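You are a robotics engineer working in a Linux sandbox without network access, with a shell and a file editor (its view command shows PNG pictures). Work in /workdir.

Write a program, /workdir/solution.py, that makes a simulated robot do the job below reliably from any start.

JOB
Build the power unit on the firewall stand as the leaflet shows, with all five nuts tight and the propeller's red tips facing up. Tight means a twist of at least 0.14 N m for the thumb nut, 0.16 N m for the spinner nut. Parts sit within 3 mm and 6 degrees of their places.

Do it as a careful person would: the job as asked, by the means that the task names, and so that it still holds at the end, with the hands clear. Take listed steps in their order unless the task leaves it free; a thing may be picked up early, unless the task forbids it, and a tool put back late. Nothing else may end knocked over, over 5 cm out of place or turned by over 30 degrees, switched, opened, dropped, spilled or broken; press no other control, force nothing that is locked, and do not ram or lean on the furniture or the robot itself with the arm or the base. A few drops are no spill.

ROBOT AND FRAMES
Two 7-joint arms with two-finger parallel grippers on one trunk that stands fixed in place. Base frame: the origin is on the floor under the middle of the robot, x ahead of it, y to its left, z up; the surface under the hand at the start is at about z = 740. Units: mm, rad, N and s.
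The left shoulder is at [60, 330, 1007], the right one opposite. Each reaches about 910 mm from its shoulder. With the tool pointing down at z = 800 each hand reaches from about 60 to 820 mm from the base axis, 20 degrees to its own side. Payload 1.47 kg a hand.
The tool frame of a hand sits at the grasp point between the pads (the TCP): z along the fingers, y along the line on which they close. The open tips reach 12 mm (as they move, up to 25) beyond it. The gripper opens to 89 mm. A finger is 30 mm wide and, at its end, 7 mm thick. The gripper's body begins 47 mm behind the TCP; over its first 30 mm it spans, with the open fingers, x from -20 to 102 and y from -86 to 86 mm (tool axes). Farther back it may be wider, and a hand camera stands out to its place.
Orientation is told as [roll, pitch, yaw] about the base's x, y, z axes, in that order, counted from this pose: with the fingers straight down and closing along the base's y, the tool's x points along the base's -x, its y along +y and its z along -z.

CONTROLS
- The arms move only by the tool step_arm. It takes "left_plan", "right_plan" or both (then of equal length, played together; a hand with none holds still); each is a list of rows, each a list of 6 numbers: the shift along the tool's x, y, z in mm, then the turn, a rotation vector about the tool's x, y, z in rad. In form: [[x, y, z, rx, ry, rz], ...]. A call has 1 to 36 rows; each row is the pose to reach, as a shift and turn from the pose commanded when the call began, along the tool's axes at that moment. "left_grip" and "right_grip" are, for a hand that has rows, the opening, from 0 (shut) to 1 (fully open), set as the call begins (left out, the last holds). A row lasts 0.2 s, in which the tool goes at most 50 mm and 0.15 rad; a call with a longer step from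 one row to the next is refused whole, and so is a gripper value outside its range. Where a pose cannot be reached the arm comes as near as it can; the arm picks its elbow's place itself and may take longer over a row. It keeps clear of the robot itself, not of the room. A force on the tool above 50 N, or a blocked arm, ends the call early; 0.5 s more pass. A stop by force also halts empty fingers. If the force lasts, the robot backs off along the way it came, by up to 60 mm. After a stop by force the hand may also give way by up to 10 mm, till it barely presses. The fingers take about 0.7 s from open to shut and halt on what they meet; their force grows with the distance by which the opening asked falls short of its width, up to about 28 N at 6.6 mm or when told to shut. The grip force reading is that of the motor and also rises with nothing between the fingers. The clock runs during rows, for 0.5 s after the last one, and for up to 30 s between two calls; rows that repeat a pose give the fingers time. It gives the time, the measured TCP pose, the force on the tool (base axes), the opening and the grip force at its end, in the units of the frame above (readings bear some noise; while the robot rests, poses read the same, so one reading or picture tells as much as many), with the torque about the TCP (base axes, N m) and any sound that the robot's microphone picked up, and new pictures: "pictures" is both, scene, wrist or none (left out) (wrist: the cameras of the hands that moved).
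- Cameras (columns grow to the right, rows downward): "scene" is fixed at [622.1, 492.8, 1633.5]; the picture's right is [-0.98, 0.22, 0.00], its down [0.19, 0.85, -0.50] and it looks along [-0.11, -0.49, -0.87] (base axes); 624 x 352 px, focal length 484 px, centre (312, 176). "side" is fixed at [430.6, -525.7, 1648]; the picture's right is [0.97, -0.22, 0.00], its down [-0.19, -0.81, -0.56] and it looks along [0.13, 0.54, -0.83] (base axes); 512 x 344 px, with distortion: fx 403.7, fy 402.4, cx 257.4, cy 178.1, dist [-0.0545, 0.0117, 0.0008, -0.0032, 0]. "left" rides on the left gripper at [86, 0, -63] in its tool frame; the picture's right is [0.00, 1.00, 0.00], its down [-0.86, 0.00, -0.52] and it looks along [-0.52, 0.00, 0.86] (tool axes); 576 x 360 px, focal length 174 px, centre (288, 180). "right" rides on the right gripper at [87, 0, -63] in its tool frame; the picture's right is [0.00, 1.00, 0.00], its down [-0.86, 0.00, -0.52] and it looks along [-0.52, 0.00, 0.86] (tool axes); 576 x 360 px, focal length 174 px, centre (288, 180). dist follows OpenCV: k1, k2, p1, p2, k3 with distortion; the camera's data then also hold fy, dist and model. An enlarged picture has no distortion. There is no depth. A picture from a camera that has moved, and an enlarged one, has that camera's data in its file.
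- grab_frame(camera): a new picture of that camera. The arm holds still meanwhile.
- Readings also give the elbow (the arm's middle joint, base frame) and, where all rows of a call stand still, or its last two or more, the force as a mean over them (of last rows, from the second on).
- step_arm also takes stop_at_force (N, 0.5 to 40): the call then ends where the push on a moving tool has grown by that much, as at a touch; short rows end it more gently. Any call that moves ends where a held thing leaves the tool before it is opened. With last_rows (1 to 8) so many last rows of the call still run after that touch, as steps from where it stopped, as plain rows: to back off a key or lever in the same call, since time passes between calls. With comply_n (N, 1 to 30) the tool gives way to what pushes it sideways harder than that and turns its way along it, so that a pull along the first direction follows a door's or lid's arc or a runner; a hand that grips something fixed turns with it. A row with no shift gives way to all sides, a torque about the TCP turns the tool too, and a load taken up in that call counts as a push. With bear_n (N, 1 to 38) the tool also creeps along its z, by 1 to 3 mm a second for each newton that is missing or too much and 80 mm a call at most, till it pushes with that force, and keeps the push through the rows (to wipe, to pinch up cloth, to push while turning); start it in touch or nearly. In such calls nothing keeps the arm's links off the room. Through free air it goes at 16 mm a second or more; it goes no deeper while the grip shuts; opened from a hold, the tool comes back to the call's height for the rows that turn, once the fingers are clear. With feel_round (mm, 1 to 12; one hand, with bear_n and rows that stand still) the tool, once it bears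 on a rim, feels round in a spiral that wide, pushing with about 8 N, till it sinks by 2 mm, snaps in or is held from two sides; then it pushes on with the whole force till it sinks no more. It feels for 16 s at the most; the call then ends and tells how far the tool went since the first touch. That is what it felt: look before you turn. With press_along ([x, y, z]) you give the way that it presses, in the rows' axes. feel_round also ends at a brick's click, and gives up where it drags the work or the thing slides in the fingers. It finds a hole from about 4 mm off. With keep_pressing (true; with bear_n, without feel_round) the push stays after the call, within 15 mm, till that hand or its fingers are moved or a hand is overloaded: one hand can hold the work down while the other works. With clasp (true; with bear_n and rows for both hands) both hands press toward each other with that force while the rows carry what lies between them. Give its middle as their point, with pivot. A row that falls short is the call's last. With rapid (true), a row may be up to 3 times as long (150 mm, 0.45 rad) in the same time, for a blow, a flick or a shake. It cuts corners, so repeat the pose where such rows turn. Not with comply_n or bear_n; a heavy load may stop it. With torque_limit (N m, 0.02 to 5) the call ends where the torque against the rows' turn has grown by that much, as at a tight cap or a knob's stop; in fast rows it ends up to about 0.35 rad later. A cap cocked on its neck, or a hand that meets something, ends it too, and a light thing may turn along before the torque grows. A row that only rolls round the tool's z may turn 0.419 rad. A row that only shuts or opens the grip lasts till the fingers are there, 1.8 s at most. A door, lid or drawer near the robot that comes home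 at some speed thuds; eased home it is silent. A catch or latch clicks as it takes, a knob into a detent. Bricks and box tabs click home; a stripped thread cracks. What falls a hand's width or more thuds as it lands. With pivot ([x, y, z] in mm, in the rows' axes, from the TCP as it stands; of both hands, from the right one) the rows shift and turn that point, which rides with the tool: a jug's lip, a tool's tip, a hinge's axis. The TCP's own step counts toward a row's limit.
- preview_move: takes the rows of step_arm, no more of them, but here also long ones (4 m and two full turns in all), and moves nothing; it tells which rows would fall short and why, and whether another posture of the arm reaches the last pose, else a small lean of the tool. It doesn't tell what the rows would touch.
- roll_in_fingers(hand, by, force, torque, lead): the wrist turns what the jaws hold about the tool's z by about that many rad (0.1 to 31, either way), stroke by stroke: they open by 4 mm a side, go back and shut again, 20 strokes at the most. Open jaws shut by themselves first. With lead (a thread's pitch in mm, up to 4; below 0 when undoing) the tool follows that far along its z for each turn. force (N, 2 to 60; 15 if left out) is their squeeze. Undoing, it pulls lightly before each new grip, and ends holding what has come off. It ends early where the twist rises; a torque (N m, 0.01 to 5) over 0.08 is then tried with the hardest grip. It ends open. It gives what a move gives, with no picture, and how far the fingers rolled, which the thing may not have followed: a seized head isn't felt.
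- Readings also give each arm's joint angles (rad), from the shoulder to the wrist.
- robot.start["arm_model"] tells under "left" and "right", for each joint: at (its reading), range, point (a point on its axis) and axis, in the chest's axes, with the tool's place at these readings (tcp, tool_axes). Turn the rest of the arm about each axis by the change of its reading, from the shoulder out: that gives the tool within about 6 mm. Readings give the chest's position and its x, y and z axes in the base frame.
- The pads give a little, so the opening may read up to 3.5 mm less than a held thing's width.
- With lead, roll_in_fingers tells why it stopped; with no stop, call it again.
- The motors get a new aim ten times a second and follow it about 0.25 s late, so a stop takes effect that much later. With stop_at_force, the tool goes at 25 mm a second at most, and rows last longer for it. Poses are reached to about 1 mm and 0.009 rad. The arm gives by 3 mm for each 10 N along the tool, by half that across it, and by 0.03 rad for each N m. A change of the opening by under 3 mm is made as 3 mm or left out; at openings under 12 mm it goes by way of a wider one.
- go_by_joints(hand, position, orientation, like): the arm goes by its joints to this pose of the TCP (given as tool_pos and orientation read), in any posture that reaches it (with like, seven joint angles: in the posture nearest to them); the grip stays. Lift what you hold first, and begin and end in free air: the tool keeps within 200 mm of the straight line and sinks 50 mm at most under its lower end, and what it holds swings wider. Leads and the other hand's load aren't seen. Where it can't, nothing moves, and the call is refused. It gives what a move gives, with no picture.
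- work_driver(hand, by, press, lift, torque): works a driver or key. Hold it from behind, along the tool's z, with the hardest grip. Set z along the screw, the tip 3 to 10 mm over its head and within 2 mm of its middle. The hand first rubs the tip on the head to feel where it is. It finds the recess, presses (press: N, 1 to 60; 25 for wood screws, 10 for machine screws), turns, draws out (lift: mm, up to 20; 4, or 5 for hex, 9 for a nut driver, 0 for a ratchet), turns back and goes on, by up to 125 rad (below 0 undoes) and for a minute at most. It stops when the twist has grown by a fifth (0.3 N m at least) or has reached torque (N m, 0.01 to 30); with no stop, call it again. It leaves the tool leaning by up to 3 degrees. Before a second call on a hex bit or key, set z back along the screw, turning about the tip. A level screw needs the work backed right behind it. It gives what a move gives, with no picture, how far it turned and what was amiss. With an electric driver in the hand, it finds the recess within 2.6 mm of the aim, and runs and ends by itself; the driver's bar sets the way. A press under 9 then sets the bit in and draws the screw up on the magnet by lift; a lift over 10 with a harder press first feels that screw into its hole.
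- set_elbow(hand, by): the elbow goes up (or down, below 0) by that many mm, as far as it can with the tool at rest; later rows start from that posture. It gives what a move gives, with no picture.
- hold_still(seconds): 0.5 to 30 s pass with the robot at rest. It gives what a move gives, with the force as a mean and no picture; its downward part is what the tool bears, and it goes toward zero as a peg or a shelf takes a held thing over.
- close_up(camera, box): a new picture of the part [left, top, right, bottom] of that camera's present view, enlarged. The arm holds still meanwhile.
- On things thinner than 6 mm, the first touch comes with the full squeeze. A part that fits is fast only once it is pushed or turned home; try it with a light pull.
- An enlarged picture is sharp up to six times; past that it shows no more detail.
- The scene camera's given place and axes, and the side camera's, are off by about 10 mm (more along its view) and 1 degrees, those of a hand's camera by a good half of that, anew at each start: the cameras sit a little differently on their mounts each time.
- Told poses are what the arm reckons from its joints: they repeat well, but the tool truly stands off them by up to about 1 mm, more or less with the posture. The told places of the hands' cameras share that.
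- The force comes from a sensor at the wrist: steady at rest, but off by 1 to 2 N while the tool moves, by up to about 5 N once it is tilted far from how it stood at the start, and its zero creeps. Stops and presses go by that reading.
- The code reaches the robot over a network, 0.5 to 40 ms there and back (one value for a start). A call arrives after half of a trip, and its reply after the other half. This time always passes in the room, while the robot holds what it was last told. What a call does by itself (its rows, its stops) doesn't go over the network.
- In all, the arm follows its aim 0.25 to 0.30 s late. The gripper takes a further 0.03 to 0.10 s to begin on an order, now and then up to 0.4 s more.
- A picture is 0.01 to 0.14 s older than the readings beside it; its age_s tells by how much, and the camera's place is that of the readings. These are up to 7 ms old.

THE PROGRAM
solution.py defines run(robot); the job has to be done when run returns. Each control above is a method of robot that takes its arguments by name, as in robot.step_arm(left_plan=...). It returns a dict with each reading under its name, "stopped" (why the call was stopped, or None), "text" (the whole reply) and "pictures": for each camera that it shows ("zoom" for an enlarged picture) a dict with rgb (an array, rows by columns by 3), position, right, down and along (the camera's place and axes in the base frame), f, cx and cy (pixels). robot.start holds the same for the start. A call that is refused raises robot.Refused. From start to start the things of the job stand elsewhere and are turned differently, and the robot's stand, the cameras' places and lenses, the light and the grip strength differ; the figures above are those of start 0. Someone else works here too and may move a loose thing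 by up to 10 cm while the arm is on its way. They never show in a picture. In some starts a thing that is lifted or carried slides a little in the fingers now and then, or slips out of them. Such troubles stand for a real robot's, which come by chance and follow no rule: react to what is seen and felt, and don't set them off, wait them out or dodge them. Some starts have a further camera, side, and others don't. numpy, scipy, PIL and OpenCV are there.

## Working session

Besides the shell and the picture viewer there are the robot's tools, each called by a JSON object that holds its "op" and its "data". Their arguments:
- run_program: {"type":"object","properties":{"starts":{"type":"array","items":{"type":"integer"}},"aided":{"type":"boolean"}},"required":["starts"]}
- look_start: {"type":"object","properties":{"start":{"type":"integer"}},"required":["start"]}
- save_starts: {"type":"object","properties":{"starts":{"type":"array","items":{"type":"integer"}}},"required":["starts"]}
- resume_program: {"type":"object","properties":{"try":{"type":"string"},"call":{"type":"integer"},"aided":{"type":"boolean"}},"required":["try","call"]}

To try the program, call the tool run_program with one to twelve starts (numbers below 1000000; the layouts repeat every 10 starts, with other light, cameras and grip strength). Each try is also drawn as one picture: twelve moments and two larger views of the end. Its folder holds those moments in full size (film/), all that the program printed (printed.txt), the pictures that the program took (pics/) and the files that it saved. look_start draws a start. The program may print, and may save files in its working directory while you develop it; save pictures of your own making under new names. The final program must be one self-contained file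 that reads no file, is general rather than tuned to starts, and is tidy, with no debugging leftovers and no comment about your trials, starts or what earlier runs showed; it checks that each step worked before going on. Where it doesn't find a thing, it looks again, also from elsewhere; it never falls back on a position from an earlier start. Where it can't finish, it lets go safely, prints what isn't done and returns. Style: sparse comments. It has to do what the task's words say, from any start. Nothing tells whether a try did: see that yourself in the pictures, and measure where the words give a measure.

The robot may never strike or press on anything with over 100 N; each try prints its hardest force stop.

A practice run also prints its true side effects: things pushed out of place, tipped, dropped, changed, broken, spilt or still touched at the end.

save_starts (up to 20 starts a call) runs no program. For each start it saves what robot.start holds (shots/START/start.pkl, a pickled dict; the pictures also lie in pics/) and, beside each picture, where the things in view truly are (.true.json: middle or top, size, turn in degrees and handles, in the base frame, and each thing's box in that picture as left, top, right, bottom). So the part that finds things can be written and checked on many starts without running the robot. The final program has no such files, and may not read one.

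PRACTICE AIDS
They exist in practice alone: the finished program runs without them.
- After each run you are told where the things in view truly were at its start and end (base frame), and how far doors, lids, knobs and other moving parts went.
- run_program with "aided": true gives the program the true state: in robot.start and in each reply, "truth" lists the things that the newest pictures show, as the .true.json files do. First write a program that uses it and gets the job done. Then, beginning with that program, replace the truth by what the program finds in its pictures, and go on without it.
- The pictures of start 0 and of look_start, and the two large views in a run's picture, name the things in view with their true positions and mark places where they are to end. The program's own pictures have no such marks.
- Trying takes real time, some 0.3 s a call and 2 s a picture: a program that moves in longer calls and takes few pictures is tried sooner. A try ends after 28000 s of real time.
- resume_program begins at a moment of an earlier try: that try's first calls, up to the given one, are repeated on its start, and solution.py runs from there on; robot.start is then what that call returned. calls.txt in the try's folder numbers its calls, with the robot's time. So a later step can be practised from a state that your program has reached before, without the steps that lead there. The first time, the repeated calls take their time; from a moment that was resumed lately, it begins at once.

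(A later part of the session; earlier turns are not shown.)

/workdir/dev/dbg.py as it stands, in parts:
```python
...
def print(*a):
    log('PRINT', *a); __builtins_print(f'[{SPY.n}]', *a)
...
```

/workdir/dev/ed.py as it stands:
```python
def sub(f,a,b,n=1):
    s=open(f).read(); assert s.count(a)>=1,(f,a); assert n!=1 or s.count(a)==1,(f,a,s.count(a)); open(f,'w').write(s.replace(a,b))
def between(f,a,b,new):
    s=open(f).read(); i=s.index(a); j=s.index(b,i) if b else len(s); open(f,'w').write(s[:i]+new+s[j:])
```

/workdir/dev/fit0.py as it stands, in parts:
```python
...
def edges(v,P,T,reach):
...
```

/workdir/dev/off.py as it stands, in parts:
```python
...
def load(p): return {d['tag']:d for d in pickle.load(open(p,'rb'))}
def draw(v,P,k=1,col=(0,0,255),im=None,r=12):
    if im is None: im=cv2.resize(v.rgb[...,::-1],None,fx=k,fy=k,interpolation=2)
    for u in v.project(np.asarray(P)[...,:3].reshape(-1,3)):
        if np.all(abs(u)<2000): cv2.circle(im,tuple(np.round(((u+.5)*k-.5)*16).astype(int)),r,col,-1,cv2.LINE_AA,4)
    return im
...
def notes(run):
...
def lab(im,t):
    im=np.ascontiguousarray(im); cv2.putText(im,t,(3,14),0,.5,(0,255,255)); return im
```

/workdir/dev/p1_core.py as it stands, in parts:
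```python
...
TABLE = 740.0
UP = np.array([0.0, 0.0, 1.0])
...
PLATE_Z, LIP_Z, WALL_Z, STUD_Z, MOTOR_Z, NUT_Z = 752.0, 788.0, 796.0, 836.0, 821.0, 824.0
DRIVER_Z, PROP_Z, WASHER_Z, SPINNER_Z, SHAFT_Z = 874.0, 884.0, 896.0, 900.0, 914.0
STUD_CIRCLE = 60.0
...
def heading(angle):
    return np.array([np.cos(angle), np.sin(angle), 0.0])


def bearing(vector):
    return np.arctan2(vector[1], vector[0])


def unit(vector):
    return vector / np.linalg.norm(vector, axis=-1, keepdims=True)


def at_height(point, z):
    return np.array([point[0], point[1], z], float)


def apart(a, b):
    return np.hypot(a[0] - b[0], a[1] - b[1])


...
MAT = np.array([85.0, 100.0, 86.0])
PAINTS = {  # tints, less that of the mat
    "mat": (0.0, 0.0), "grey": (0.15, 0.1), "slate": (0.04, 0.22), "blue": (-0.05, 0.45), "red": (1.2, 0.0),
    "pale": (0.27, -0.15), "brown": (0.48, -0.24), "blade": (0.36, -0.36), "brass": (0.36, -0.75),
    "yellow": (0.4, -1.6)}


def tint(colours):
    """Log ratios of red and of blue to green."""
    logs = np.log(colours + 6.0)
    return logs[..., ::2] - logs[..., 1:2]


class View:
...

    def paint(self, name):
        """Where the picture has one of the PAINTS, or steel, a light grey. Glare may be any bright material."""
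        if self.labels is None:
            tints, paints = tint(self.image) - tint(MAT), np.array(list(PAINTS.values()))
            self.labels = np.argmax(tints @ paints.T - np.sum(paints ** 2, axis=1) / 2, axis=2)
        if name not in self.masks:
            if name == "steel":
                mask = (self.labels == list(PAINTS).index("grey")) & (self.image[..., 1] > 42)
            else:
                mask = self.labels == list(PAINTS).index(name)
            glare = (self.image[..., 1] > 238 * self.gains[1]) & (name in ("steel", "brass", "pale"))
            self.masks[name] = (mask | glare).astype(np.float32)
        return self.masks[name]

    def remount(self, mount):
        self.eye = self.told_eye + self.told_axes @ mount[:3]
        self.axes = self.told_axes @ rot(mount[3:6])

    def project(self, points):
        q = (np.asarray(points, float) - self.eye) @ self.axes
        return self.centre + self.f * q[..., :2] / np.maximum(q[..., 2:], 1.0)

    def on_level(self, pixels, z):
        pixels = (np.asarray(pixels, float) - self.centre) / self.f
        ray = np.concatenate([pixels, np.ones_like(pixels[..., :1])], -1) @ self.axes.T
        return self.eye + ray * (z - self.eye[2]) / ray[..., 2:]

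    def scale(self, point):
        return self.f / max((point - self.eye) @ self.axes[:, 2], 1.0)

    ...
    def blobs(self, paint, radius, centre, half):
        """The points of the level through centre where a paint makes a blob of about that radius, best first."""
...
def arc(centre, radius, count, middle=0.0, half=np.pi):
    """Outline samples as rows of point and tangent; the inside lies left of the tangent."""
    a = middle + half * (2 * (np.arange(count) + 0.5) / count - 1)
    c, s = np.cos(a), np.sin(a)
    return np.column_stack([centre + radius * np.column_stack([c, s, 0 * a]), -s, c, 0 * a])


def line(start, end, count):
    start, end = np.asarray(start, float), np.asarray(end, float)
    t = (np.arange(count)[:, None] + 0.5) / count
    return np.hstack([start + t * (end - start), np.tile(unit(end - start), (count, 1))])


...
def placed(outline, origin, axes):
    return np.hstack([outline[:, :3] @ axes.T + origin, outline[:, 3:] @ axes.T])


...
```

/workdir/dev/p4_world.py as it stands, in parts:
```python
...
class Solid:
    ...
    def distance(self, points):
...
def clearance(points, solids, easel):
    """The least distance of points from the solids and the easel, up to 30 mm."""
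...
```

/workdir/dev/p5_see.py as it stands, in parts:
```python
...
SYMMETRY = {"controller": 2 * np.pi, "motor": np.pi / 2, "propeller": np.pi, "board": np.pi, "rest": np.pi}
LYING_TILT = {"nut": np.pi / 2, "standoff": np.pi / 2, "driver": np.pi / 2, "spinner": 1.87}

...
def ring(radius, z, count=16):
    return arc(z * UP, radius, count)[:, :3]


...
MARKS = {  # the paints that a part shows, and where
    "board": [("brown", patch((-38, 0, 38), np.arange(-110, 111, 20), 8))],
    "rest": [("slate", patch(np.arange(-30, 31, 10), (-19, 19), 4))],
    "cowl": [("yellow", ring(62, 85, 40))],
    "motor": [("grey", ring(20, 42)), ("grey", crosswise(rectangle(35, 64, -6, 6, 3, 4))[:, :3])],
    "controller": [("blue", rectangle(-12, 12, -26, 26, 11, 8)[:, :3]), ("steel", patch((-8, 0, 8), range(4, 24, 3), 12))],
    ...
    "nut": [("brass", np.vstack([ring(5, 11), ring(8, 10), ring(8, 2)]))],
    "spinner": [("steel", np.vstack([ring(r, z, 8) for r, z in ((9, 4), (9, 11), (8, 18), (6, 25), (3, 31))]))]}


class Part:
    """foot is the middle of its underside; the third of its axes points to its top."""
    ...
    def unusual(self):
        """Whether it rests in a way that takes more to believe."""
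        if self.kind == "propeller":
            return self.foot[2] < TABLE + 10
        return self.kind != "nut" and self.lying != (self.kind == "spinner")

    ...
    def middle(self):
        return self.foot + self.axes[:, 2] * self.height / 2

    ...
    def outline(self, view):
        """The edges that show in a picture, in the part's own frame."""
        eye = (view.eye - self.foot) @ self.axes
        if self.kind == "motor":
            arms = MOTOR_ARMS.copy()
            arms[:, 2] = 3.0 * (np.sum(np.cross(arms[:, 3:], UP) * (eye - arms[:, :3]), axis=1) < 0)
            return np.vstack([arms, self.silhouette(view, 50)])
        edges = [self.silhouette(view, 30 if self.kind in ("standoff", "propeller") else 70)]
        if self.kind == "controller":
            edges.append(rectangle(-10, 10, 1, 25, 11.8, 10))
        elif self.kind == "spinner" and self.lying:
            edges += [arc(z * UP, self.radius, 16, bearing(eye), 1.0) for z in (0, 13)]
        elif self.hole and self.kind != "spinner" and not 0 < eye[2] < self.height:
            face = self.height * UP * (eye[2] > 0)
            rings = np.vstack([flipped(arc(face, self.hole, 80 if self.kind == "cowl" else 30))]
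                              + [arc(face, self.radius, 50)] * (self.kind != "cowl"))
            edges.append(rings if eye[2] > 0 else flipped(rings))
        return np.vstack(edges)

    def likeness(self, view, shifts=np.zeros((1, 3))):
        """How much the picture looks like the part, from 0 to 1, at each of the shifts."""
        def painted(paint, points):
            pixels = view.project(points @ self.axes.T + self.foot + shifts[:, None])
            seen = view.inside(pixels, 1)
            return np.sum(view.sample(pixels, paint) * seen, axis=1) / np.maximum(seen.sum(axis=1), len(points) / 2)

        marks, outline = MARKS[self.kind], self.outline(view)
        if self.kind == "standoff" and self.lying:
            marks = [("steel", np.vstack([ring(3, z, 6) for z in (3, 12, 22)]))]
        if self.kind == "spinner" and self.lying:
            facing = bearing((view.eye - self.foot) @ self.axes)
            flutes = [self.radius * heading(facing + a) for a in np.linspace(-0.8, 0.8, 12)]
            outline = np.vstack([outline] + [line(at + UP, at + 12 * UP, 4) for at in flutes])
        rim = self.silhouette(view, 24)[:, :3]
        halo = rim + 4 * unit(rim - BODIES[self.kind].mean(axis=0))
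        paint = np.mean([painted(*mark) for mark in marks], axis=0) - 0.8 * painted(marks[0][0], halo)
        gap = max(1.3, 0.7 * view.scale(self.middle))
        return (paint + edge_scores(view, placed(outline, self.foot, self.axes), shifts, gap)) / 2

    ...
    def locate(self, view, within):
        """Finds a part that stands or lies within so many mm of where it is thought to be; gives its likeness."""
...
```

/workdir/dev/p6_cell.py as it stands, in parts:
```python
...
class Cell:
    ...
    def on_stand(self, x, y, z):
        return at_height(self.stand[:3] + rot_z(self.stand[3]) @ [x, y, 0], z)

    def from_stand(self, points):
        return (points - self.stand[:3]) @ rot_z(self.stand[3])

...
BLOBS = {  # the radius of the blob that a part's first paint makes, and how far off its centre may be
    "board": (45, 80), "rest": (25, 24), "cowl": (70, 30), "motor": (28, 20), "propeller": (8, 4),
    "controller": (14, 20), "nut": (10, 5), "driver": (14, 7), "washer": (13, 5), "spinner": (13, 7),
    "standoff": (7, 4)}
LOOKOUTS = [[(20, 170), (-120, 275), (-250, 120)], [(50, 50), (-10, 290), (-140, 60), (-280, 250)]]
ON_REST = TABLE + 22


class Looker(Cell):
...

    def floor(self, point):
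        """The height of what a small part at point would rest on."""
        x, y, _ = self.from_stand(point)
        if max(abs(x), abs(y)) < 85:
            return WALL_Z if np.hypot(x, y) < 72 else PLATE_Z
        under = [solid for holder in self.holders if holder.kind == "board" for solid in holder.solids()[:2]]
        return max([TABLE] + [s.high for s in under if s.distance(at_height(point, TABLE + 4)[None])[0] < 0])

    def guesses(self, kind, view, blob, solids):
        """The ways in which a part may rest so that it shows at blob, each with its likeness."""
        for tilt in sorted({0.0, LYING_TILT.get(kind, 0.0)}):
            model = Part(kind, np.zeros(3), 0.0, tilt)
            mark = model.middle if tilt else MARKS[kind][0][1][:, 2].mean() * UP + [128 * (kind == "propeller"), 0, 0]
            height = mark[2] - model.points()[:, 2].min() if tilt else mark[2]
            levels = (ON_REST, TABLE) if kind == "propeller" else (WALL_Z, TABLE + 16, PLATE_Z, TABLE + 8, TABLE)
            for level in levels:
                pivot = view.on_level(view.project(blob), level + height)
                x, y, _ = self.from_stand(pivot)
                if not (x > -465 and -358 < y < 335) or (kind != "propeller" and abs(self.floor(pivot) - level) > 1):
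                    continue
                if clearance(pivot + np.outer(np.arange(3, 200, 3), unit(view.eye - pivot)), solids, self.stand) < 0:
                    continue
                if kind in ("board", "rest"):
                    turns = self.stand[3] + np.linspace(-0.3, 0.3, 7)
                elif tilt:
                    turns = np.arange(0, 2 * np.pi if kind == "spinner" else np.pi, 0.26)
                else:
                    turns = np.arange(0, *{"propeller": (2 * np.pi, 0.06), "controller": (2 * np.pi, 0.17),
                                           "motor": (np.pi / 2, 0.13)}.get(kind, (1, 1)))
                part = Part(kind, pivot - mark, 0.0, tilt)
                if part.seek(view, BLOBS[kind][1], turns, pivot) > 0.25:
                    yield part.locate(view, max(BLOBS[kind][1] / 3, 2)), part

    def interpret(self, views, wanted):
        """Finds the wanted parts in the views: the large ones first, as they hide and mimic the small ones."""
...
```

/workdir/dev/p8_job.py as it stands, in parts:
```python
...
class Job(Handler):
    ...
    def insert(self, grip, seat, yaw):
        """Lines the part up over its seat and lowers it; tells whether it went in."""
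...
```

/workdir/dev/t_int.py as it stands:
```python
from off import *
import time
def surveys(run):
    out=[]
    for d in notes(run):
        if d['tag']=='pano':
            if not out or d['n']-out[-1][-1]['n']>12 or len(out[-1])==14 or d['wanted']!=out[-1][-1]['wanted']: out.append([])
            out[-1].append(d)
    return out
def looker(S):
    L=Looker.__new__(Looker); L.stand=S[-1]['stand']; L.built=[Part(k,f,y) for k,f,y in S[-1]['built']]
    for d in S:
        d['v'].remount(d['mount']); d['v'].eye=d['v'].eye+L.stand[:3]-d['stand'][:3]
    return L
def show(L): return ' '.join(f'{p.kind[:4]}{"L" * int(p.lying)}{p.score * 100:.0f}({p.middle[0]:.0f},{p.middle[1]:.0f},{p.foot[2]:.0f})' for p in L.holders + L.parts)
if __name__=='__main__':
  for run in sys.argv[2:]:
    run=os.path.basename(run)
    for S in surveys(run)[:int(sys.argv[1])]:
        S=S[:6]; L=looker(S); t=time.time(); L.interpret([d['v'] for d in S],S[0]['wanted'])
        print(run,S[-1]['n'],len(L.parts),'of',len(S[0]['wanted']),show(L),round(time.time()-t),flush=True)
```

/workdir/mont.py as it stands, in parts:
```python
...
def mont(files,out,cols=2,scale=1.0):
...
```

View /tmp/m.png

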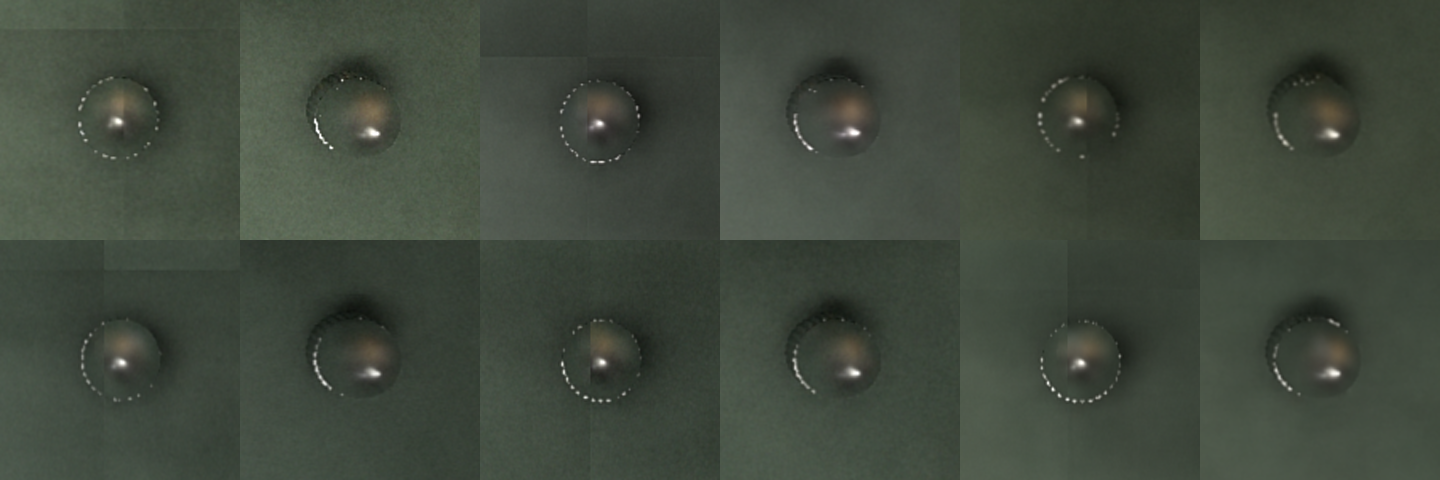

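```bash
cd /workdir/dev; cat > t_up2.py <<'EOF'
from t_int import *
def cands(L,views,kind):
    solids=L.solids(); F=[]
    for v in views:
        paint,marks=MARKS[kind][0]
        for b in v.blobs(paint,BLOBS[kind][0],L.on_stand(-150,0,TABLE+marks[:,2].mean()),400)[:30]:
            F+=list(L.guesses(kind,v,b,solids))
    return sorted(F,key=lambda f:-f[0])
if __name__=='__main__':
 for run in sys.argv[1:]:
    N=notes(run)
    for d in N:
        if d['tag']=='upright':
            L=looker([d]); L.interpret([d['v']],[])
            print(run,d['n'],' '.join(f"{s*100:.0f}{'L'*int(p.lying)}@{apart(p.middle,d['true']):.0f}"+(f"({p.middle[0]:.0f},{p.middle[1]:.0f},{p.middle[2]:.0f})" if apart(p.middle,d['true'])>20 else '') for s,p in cands(L,[d['v']],'spinner')[:6]),flush=True)
EOF
export OMP_NUM_THREADS=1; python3 t_up2.py 012_start5{1,3,4,5,8,9}; python3 - <<'EOF'
import sys; sys.path.insert(0,'/workdir/dev'); sys.argv=['x']
from t_up2 import *
for run,k in (('012_start57',1),('012_start58',-1)):
    S=surveys(run)[k]; L=looker(S); L.interpret([d['v'] for d in S],S[0]['wanted']); print(len(S),show(L))
    print(' '.join(f"{s*100:.0f}{'L'*int(p.lying)}({p.middle[0]:.0f},{p.middle[1]:.0f},{p.middle[2]:.0f})" for s,p in cands(L,[d['v'] for d in S],'spinner')[:25]))
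EOF
```

```text
012_start51 881 58@2 30L@305(323,266,753) 28L@4 24@308(313,267,759)
012_start51 887 40L@346(523,273,753) 30L@387(593,278,753) 29@348(529,272,758) 28@323(273,273,758) 28@389(596,279,758) 28L@305(390,269,753)
012_start53 874 60@4 32L@2 27L@329(324,271,753) 23@329(330,273,758) 21@353(258,277,759)
012_start53 880 35L@358(524,277,753) 31L@332(346,277,753) 27@404(607,285,759) 26@357(530,274,758) 26@328(340,273,758) 25L@381(566,283,753)
012_start54 860 49@1 31L@327(343,272,753) 27L@3 24@325(341,269,758)
012_start54 866 33L@347(530,271,753) 29L@325(415,274,753) 27@352(534,275,758) 26L@372(572,280,753) 26@325(408,275,758) 25L@412(646,279,753)
012_start55 821 59@2 33L@330(320,267,753) 29L@5 26@334(322,272,759)
012_start55 827 56@1 37L@353(525,274,753) 33L@3 29L@328(374,273,753) 28@406(624,282,759) 26@358(531,277,759)
012_start58 973 34L@310(315,270,753) 28L@305(362,269,753) 26@319(308,277,759) 25@305(348,268,758)
012_start58 979 38L@346(523,274,753) 30L@305(376,269,753) 30@311(373,275,759) 30L@386(593,279,753) 27@346(529,271,758) 26@388(596,279,758)
012_start59 753 38L@230(518,176,753) 28@261(561,183,759) 28@235(527,177,758) 28L@265(567,185,753) 26L@200(340,173,753) 24@201(332,172,758)
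012_start59 759 36L@236(525,179,753) 31@238(530,179,758) 23L@198(437,175,753) 23@200(427,179,759) 23L@204(460,175,753) 23L@204(460,175,753)
14 rest92(630,-325,740) boar87(530,-34,740) prop60(693,-153,762) wash95(501,-129,756) spinL74(522,-249,758)
71(503,-128,774) 70(501,-129,775) 57(503,-122,774) 53L(502,-126,769) 52L(500,-134,769) 52L(498,-131,769) 51L(497,-125,769) 49L(497,-134,769) 47L(501,-129,769) 42L(556,273,753) 38L(524,273,753) 37L(588,281,753) 35(551,280,759) 34L(557,277,753) 34(580,281,759) 33(718,281,759) 33(793,280,759) 33L(556,289,753) 32(537,273,759) 31(621,280,759) 31L(627,276,753) 31(268,273,759) 31L(801,276,753) 30L(710,282,753) 30(538,277,759)
6 boar91(524,-50,740) rest88(635,-350,740) spinL69(389,-32,758)
37L(523,274,753) 35(571,289,759) 29(538,281,759) 28(878,283,759) 27L(411,270,753) 27(406,275,759) 27L(537,277,753) 27L(607,279,753) 26(529,273,759) 26(630,281,758) 26(558,279,758) 26(609,281,759) 25L(567,278,753) 25(558,279,759) 25L(567,278,753) 25L(570,278,753) 25L(569,278,753) 25L(567,279,753) 25(832,282,759) 25(832,282,759) 25(699,282,759) 24L(568,278,753) 24(841,282,759) 24L(586,279,753) 24(834,282,759)
```

```bash
cd /workdir/dev; cat > t_up3.py <<'EOF'
from t_int import *
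ims=[];ims2=[]
COL=np.array([(60,100,60),(200,200,200),(160,110,90),(255,0,0),(0,0,255),(170,220,240),(40,80,140),(80,170,220),(0,170,200),(0,255,255)],np.uint8)
for run in sys.argv[1:]:
    for d in notes(run):
        if d['tag']=='upright':
            v=d['v']; p=Part('spinner',d['true']); p.locate(v,3); v.paint('steel')
            u=v.project(p.middle); h=int(30*v.scale(p.middle))
            ims.append(lab(cv2.resize(cv2.getRectSubPix(COL[v.labels],(2*h,2*h),tuple(map(float,np.round(u)+.5))),(200,200),interpolation=0),f'{p.likeness(v)[0]:.2f}'))
        if d['tag']=='locate' and d['kind']=='spinner' and d['axes'][2,2]>.9:
            v=d['v']; v.paint('steel'); ims2.append(lab(cv2.resize(draw(v,d['pts'])[:,108:468],(200,200)),f"{d['share']:.2f}")); ims2.append(cv2.resize(COL[v.labels][:,108:468],(200,200)))
mont(ims+ims2,'/tmp/m.png',6)
EOF
python3 t_up3.py 012_start5{1,3,4,5,8,9}
```

```text
(no output)
```

View /tmp/m.png

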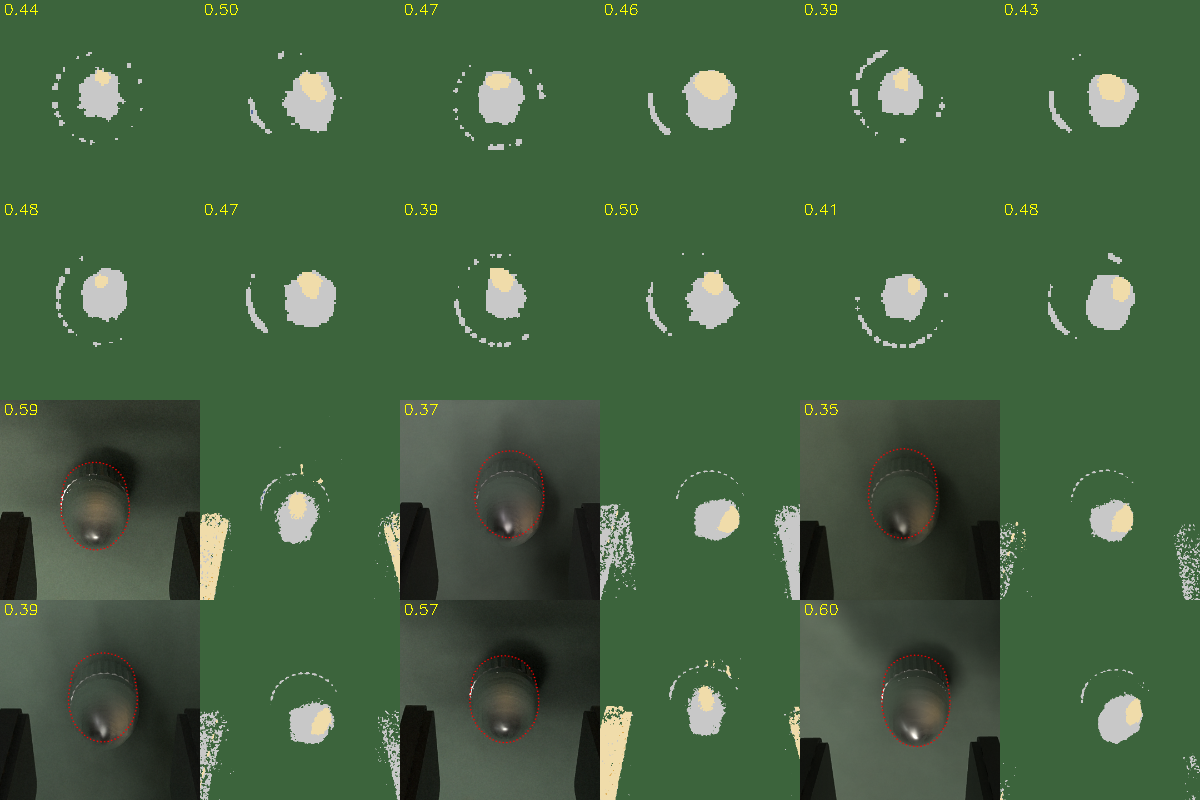

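```bash
cd /workdir/dev; cat > t_up4.py <<'EOF'
from t_int import *
rng=np.random.default_rng(0); ims=[]
for run in sys.argv[1:]:
    N=notes(run); U=[d for d in N if d['tag']=='upright']
    for d in N:
        if d['tag']=='locate' and d['kind']=='spinner' and d['axes'][2,2]>.9:
            v=d['v']; true=U[0]['true'] if U else d['foot']; R=[]
            for _ in range(6):
                p=Part('spinner',true+np.r_[rng.uniform(-6,6,2),0]); s=p.locate(v,10); R.append(np.r_[(p.foot-true)[:2],s])
            R=np.array(R); print(run,d['n'],'mean',R.mean(0),'sd',R.std(0))
            ims.append(lab(cv2.resize(draw(v,placed(p.outline(v),p.foot,p.axes))[:,108:468],(300,300)),f"{s:.2f}"))
mont(ims,'/tmp/m.png',5)
EOF
export OMP_NUM_THREADS=1; python3 t_up4.py 012_start5{1,3,4,5,8,9} 011_start4{6,8,9}
cat > /tmp/e2.py <<'EOF'
import sys; sys.path.insert(0,'/workdir/dev')
from ed import *
f='/workdir/dev/p1_core.py'
between(f,'    def paint(self, name):','    def remount(','''    def paint(self, name):
        """Where the picture has one of the PAINTS or the light shade of one of the METALS."""
        if self.labels is None:
            tints, paints = tint(self.image) - tint(MAT), np.array(list(PAINTS.values()))
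            self.labels = np.argmax(tints @ paints.T - np.sum(paints ** 2, axis=1) / 2, axis=2)
        if name not in self.masks:
            mask = np.isin(self.labels, [list(PAINTS).index(paint) for paint in METALS.get(name, [name])])
            if name in METALS:
                mask &= self.image[..., 1] > 42
            if name in ("steel", "chrome", "brass", "pale"):
                mask |= self.image[..., 1] > 238 * self.gains[1]  # glare
            self.masks[name] = mask.astype(np.float32)
        return self.masks[name]

''')
sub(f,'''    "yellow": (0.4, -1.6)}
''','''    "yellow": (0.4, -1.6)}
METALS = {"steel": ["grey"], "chrome": ["grey", "pale"]}
''')
f='/workdir/dev/p5_see.py'
sub(f,'''    "spinner": [("steel", np.vstack([ring(r, z, 8) for r, z in ((9, 4), (9, 11), (8, 18), (6, 25), (3, 31))]))]}
''','''    "spinner": [("chrome", np.vstack([ring(3, 35), ring(6, 33)]))]}
LYING_MARKS = {
    "standoff": [("steel", np.vstack([ring(3, z, 6) for z in (3, 12, 22)]))],
    "spinner": [("chrome", np.vstack([ring(r, z, 8) for r, z in ((9, 4), (9, 11), (8, 18), (6, 25), (3, 31))]))]}
''')
sub(f,'''        marks, outline = MARKS[self.kind], self.outline(view)
        if self.kind == "standoff" and self.lying:
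            marks = [("steel", np.vstack([ring(3, z, 6) for z in (3, 12, 22)]))]
''','''        marks, outline = self.lying and LYING_MARKS.get(self.kind) or MARKS[self.kind], self.outline(view)
''')
EOF
python3 /tmp/e2.py; echo; python3 t_up4.py 012_start5{1,3,4,5,8,9} 011_start4{6,8,9}
```

```text
012_start51 890 mean [-0.26 -1.69  0.59] sd [0.   0.01 0.  ]
012_start53 883 mean [0.61 7.11 0.39] sd [0.03 0.21 0.01]
012_start54 869 mean [0.82 4.41 0.36] sd [0.01 0.03 0.  ]
012_start55 830 mean [-0.9   4.95  0.38] sd [0.57 0.08 0.01]
012_start58 982 mean [-1.03 -0.71  0.58] sd [0. 0. 0.]
012_start59 762 mean [0.41 0.1  0.59] sd [0. 0. 0.]
011_start46 1265 mean [-0.01 -0.46  0.46] sd [0.13 0.54 0.01]

012_start51 890 mean [ 4.42 -1.92  0.57] sd [0.7  0.24 0.03]
012_start53 883 mean [2.5  7.67 0.51] sd [0.46 0.92 0.02]
012_start54 869 mean [4.08 4.78 0.47] sd [0.6  0.88 0.01]
012_start55 830 mean [2.58 6.65 0.48] sd [0.72 0.24 0.02]
012_start58 982 mean [ 2.9  -0.93  0.56] sd [1.14 0.46 0.01]
012_start59 762 mean [3.93 2.25 0.57] sd [1.36 0.9  0.02]
011_start46 1265 mean [ 3.55 -0.07  0.54] sd [1.05 0.19 0.01]
```

View /tmp/m.png

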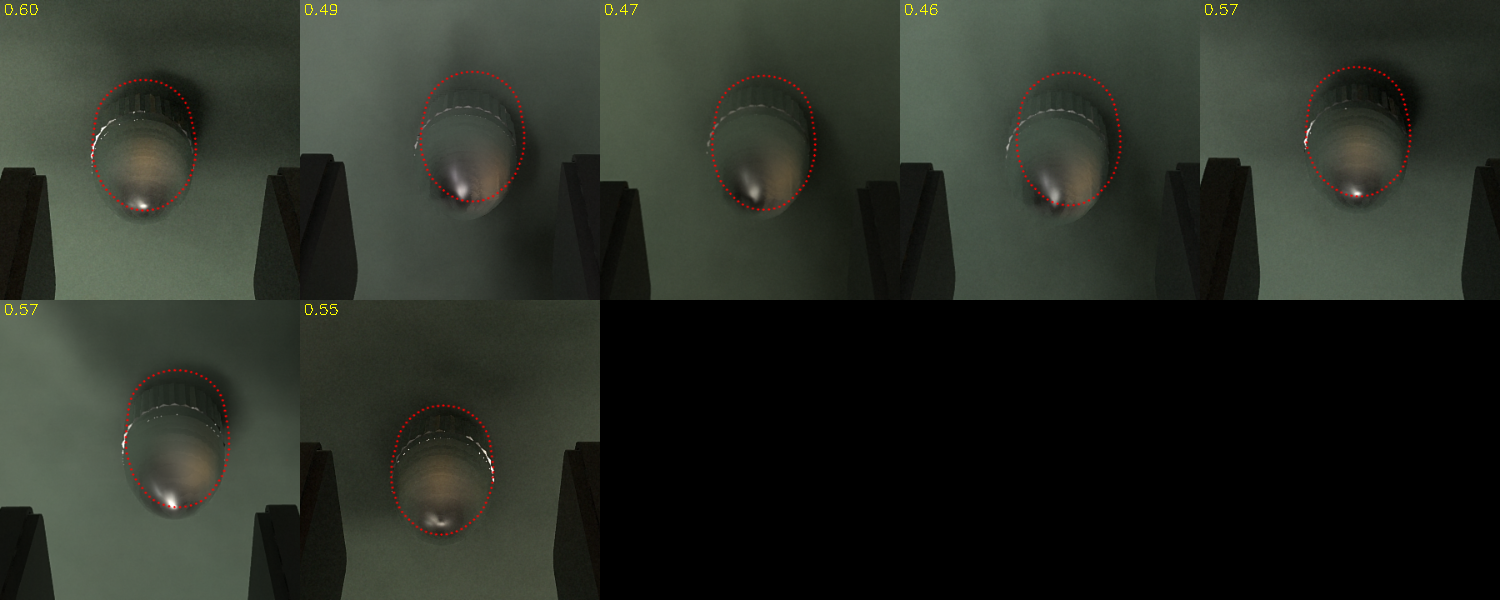

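```bash
cd /workdir/dev; cat > /tmp/e3.py <<'EOF'
import sys; sys.path.insert(0,'/workdir/dev')
from ed import *
f='/workdir/dev/p5_see.py'
sub(f,'''    "spinner": [("chrome", np.vstack([ring(3, 35), ring(6, 33)]))]}
LYING_MARKS = {
    "standoff": [("steel", np.vstack([ring(3, z, 6) for z in (3, 12, 22)]))],
''','''''')
sub(f,'''        marks, outline = self.lying and LYING_MARKS.get(self.kind) or MARKS[self.kind], self.outline(view)
        if self.kind == "spinner" and self.lying:
            facing = bearing((view.eye - self.foot) @ self.axes)
            flutes = [self.radius * heading(facing + a) for a in np.linspace(-0.8, 0.8, 12)]
            outline = np.vstack([outline] + [line(at + UP, at + 12 * UP, 4) for at in flutes])
''','''        marks, outline = MARKS[self.kind], self.outline(view)
        facing = unit(view.eye - self.middle) @ self.axes
        if self.kind == "standoff" and self.lying:
            marks = [("steel", np.vstack([ring(3, z, 6) for z in (3, 12, 22)]))]
        elif self.kind == "spinner" and self.lying:
            flutes = [self.radius * heading(bearing(facing) + a) for a in np.linspace(-0.8, 0.8, 12)]
            outline = np.vstack([outline] + [line(at + UP, at + 12 * UP, 4) for at in flutes])
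        elif self.kind == "spinner":  # only the patch that mirrors the ceiling stands out
            marks = [("chrome", 23 * UP + 13 * unit(facing + UP) + np.vstack([ring(3, 0), ring(6, -1.5)]))]
''')
sub(f,'''        elif self.kind == "spinner" and self.lying:
            edges += [arc(z * UP, self.radius, 16, bearing(eye), 1.0) for z in (0, 13)]
        elif self.hole and self.kind != "spinner" and not 0 < eye[2] < self.height:''','''        elif self.kind == "spinner" and self.lying:
            edges += [arc(z * UP, self.radius, 16, bearing(eye), 1.0) for z in (0, 13)]
        elif self.kind == "spinner":
            edges.append(arc(13 * UP, self.radius, 50, bearing(eye), 1.6))
        elif self.hole and not 0 < eye[2] < self.height:''')
EOF
python3 /tmp/e3.py; export OMP_NUM_THREADS=1;  python3 t_up4.py 012_start5{1,3,4,5,8,9} 011_start4{6,8,9}; python3 t_up2.py 012_start5{1,3,4,5,8,9}
```

```text
012_start51 890 mean [-0.17 -1.62  0.72] sd [0.03 0.02 0.01]
012_start53 883 mean [2.32 4.85 0.55] sd [0.99 0.73 0.06]
012_start54 869 mean [3.22 1.83 0.49] sd [0.58 0.21 0.01]
012_start55 830 mean [0.97 2.62 0.57] sd [1.   0.67 0.06]
012_start58 982 mean [-0.69 -0.66  0.69] sd [0.01 0.   0.  ]
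012_start59 762 mean [0.56 0.33 0.72] sd [0.11 0.23 0.01]
011_start46 1265 mean [0.45 0.1  0.6 ] sd [0. 0. 0.]
012_start51 881 67@2 39L@350(233,-359,753) 32L@325(338,-360,753) 32@294(323,255,759) 32@305(342,-340,759) 30L@305(323,266,753)
012_start51 887 40L@346(523,273,753) 35@381(591,272,759) 31@337(528,260,759) 31@319(269,267,759) 30@301(429,258,758) 30L@387(593,278,753)
012_start53 874 79@4 37L@335(238,-354,753) 35L@307(341,-356,753) 34@283(353,-334,758) 30@317(327,260,758) 27L@329(324,271,753)
012_start53 880 35L@358(524,277,753) 34@360(531,276,759) 33@372(558,277,759) 33@404(607,285,759) 31@324(343,270,758) 31L@332(346,277,753)
012_start54 860 72@2 34L@317(458,-361,753) 33@296(460,-340,758) 31L@327(343,272,753) 30@310(340,254,759) 29L@309(423,-359,753)
012_start54 866 69@2 37L@2 34@403(641,271,759) 34@349(536,271,759) 33L@347(530,271,753) 31@367(577,271,759)
012_start55 821 68@1 34@284(396,-338,759) 33L@330(320,267,753) 31L@304(389,-358,753) 30L@5 29@324(326,262,758)
012_start55 827 70@1 37L@353(525,274,753) 36L@1 35@398(621,275,759) 32@355(532,274,759) 31@374(575,274,759)
012_start58 973 69@1 38L@351(230,-358,753) 38L@329(305,-359,753) 34L@310(315,270,753) 33@310(316,-341,758) 33@291(364,255,759)
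012_start58 979 71@1 40L@2 38L@346(523,274,753) 37@380(591,272,759) 32@342(528,267,759) 31@300(370,264,759)
012_start59 753 38L@230(518,176,753) 33@249(555,174,759) 29@230(525,172,758) 28@197(332,167,759) 28L@265(567,185,753) 26L@200(340,173,753)
012_start59 759 32@238(530,179,759) 28L@238(531,178,753) 26@192(431,170,758) 25@203(467,171,759) 23L@198(437,175,753) 23L@204(460,175,753)
```

View /tmp/m.png

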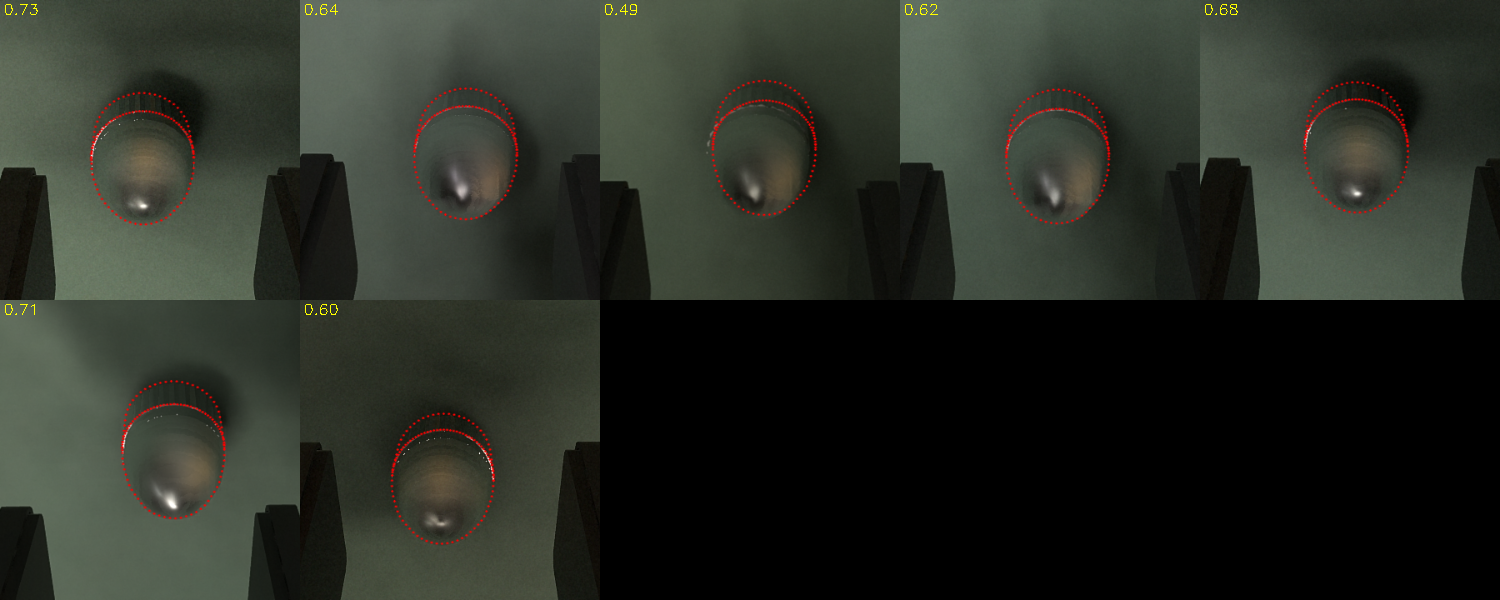

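```bash
cd /workdir/dev; cat x3.py | head -30; python3 - <<'EOF'
import pickle
s=pickle.load(open('/workdir/shots/57/start.pkl','rb')) if 0 else pickle.load(open('/workdir/shots/7/start.pkl','rb'))
print(s.keys())
EOF
cat t_held.py; sed -n 1,12p /workdir/runs/011_start41/log.txt | cut -c1-200; sed -n 13,22p /workdir/runs/011_start41/log.txt | cut -c1-200
```

```text
def main(robot):
    job = Handler(robot)
    ps = [spot_stand(View(robot.start['pictures'][c], np.zeros(6)), [680, -50], 250) for c in ('right', 'scene', 'left')]
    say(ps)
    job.stand = [p for p in ps if p is not None][0] * [1, 1, 0, 0]
    T = []
    for h in job.hands[::-1]:
        job.learn_camera(h)
        for x, y in ((20, 190), (-240, 160)):
            eye = job.on_stand(x, y * h.side, TABLE + 300)
            job.travel(h, np.r_[eye - tool_axes(np.pi, 0.3) @ h.lens_place, np.pi, 0.3], FULL_OPEN)
            v = h.panorama(); note('pano', v, stand=job.stand, hand=h.name, pose=h.pose)
            note('wide', h.look(), stand=job.stand); t = SPY.truth; T += t['things'] if isinstance(t, dict) else t
            t = SPY.truth
            done = []
            for t in (t['things'] if isinstance(t, dict) else t):
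                c = np.array(t['centre']); d = (c - eye)
                if max(t['size']) < 60 and abs(d[0]) < 150 and abs(d[1]) < 190 and not any(apart(c, e) < 3 for e in done):
                    done.append(c); note('zoom', h.look(c, 70), truth=t, stand=job.stand)
    _pk.dump(T, open('truth.pkl', 'wb'))
dict_keys(['stopped', 'text', 'time_s', 'left_tool_pos', 'left_orientation', 'left_force', 'left_ft_torque', 'left_opening', 'left_grip_force', 'left_joint angles', 'left_elbow', 'right_tool_pos', 'right_orientation', 'right_force', 'right_ft_torque', 'right_opening', 'right_grip_force', 'right_joint angles', 'right_elbow', 'chest position', 'chest axes', 'pictures', 'arm_model'])
exec(open("off.py").read())
import re
def cases(pattern):
    for run in sorted(glob.glob(f'/workdir/runs/{pattern}')):
        run=run.split('/')[-1]; C=pickle.load(open(f'/workdir/runs/{run}/calls.pkl','rb'))
        L={int(l[1:].split()[0]):l for l in open(f'/workdir/runs/{run}/log.txt') if '] held ' in l}
        for d in notes(run):
            if d['tag']!='held' or d['n'] not in L: continue
            l=L[d['n']]; m=re.findall(r'\[([-\d. e+]+)\]',l)
            if 'ERR' not in l: continue
            delta=np.array(m[0].split(),float); err=np.array(m[-1].split(),float)
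            n,a,r=C[d['n']-1]; h=a['camera']
            r=next(c[2] for c in C[d['n']-1::-1] if h+'_tool_pos' in c[2])
            A=Rotation.from_euler('xyz',r[h+'_orientation']).as_matrix()@STRAIGHT_DOWN; yaw=bearing(A[:,1])-np.pi/2
            p=Part(d['kind'],d['foot']); p.axes=d['axes']; true=p.middle-err
            prior=d['foot']-A@delta if delta.any() else true-UP*p.height/2+3*heading(yaw)
            yield run,d,yaw,prior,p.yaw,true,err,int(re.search(r't(\d+)',l.split('ERR')[1]).group(1))
def measure(part,view,yaw,pen=0.02,doubt2=0.08):
    turn,fits=0.03*(part.kind in('controller','motor')),[]
    foot,axes=part.foot,part.axes
    for slide in np.arange(-7.5,7.6,1.5):
        for spread,doubt in (([1.5,1.5,0,0,0,turn],0.0),([1.5,1.5,2,0.004,0.05,turn],doubt2)):
            part.foot,part.axes=foot+slide*heading(yaw),axes
            share=part.fit(view,spread,rot_z(yaw))
            fits.append((share-doubt-pen*np.linalg.norm(part.foot-foot),part.foot,part.axes))
    share,part.foot,part.axes=max(fits,key=lambda f:f[0]); return share
if __name__=='__main__':
  import time; t0=time.time()
  for run,d,yaw,prior,pyaw,true,err,tt in cases(sys.argv[1]):
    out=[]
    for pert in ([0,0,0],[4,0,0],[0,0,3]):
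        p=Part(d['kind'],prior+rot_z(yaw)@pert,pyaw); s=measure(p,d['v'],yaw); out.append((s,p.middle-true))
    p=Part(d['kind'],prior,pyaw)
    print(run[-2:],d['n'],d['kind'][:5],'t',tt,'prior',(p.middle-true).round(1),'old %.2f'%d['share'],err,'|',' '.join('%.2f %s'%(s,e.round(1)) for s,e in out),flush=True)
  print(time.time()-t0)
[20 26s] calib left 6 [690.13 -51.1    0.    -0.  ] 0.9
[40 51s] calib right 6 [689.33 -48.97  -0.     0.  ] 0.92
[78 72s] survey 15 of 15 boar88(518,-87,740) rest80(556,-342,740) cont88(403,77,740) prop87(557,-342,762) moto77(746,-229,740) cowl73(708,147,740) stan96(537,237,740) nut95(363,-62,740) nut94(592,138,
[78 72s] make room standoff [ 791.71 -114.53  740.  ]
[83 109s] seen standoff right [ 785.11 -123.94  784.24    4.1     0.85] [0.23 0.56 0.  ] 0.88 ERR [ 0.1  2.2 -0. ] t0
[86 114s] shut 13.5 26.6 [-2.8  0.9  0.6]
[88 117s] PRINT making room: it found no way there; nothing moved
[94 126s] set down standoff [ 362.35 -260.56  784.16    4.54    0.85] None
[132 147s] survey 15 of 15 boar88(518,-87,740) rest80(556,-342,740) cont89(403,77,740) prop87(557,-342,762) moto78(746,-229,740) cowl73(708,147,740) nut95(363,-62,740) stan94(537,236,740) nut94(482,94
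[137 172s] seen controller right [403.42  77.03 768.47  -2.79   0.  ] [ 0.09  0.69 -0.  ] 0.88 ERR [-0.3  0.9 -0. ] t0 y0
[140 177s] shut 54.8 27.5 [-0.6 -0.2  2.8]
[142 180s] travel: short stopped (right hand): the held thing left the tool; the commanded pose is now the measured one [609.8   32.   879.4   -3.02  -0.  ] [689.41 -48.97 843.2   -3.14  -0.  ]
[142 180s] PRINT controller: the part slipped
[182 207s] survey 15 of 15 boar89(518,-87,740) rest80(557,-342,740) cont90(587,-23,740) prop87(557,-342,762) moto79(746,-229,740) cowl71(708,147,740) stan96(537,237,740) nut95(363,-62,740) nut95(592,1
[187 234s] seen controller right [586.57 -23.2  768.47  -0.02   0.  ] [ 0.34  0.38 -0.  ] 0.93 ERR [-0.9  1.3 -0. ] t0 y0
[190 238s] shut 54.8 26.2 [0.2 0.4 1.8]
[192 240s] travel: short stopped in row 1 (right hand): the held thing left the tool; the commanded pose is now the measured one [582.9  -22.1  796.8   -0.01   0.  ] [690.15 -48.97 842.8   -3.14  -0. 
[192 240s] PRINT controller: the part slipped
[233 267s] survey 15 of 15 boar89(518,-87,740) rest81(556,-342,740) cont88(583,-22,740) prop87(557,-342,762) moto77(746,-229,740) cowl73(708,147,740) stan96(537,236,740) nut95(363,-62,740) nut95(482,9
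[238 293s] seen controller right [578.63 -22.61 771.01   3.3    0.2 ] [ 0.28  0.43 -0.  ] 0.79 ERR [-0.6  1.6 -0. ] t0 y0
[241 298s] shut 55.2 26.9 [-0.31 -0.43  0.45]
[249 308s] set down controller [376.03  32.86 771.01   3.49   0.2 ] None
```

```bash
cd /workdir/dev; cat > /tmp/e4.py <<'EOF'
import sys; sys.path.insert(0,'/workdir/dev')
from ed import *
f='/workdir/dev/p1_core.py'
sub(f,'DRIVER_Z, PROP_Z, WASHER_Z, SPINNER_Z, SHAFT_Z = 874.0, 884.0, 896.0, 900.0, 914.0','DRIVER_Z, COWL_TOP_Z, PROP_Z, WASHER_Z, SPINNER_Z, SHAFT_Z = 874.0, 876.0, 884.0, 896.0, 900.0, 914.0')
f='/workdir/dev/p5_see.py'
sub(f,'            return self.foot[2] < TABLE + 10\n','            return abs(self.foot[2] - ON_REST) > 10\n')
sub(f,'LYING_TILT = {','ON_REST = TABLE + 22\nLYING_TILT = {')
f='/workdir/dev/p6_cell.py'
sub(f,'ON_REST = TABLE + 22\n','')
sub(f,'"spinner": (13, 7)','"spinner": (10, 9)')
between(f,'    def floor(self, point):','    def guesses(','''    def bears(self, kind, point, level):
        """Whether a part at point can rest at that level."""
        x, y, _ = self.from_stand(point)
        if x < -465 or not -352 < y < 318:
            return False
        if level == COWL_TOP_Z:
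            return np.hypot(x, y) < 80 and any(part.kind == "cowl" for part in self.built)
        if kind == "propeller":
            return True
        if max(abs(x), abs(y)) < 85:
            return level == (WALL_Z if np.hypot(x, y) < 72 else PLATE_Z)
        boards = [holder.solids() for holder in self.holders if holder.kind == "board"]
        under = [solid for solids in boards for solid in solids[:2 if kind == "washer" else 1]]
        floor = max([TABLE] + [s.high for s in under if s.distance(at_height(point, TABLE + 4)[None])[0] < 0])
        return abs(floor - level) < 1

''')
between(f,'            levels = (ON_REST, TABLE) if kind','                if clearance(pivot + np.outer','''            levels = (ON_REST, TABLE) if kind == "propeller" else (WALL_Z, TABLE + 16, PLATE_Z, TABLE + 8, TABLE)
            for level in levels + (COWL_TOP_Z,) * (kind == "propeller"):
                pivot = view.on_level(view.project(blob), level + height)
                if not self.bears(kind, pivot, level):
                    continue
''')
EOF
sed -n '/def guesses/,/def interpret/p' p6_cell.py | head -5; grep -h -o "driv[0-9]*([0-9,-]*)" ../runs/012_start5{0,8,9}/log.txt | sort | uniq | head
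```

```text
    def guesses(self, kind, view, blob, solids):
        """The ways in which a part may rest so that it shows at blob, each with its likeness."""
        for tilt in sorted({0.0, LYING_TILT.get(kind, 0.0)}):
            model = Part(kind, np.zeros(3), 0.0, tilt)
            mark = model.middle if tilt else MARKS[kind][0][1][:, 2].mean() * UP + [128 * (kind == "propeller"), 0, 0]
driv68(739,-322,740)
driv68(740,-322,740)
driv69(740,-321,740)
driv69(740,-322,740)
driv70(739,-322,740)
driv71(739,-322,740)
driv71(740,-322,740)
driv72(740,-322,740)
driv73(739,-322,740)
driv73(740,-322,740)
```

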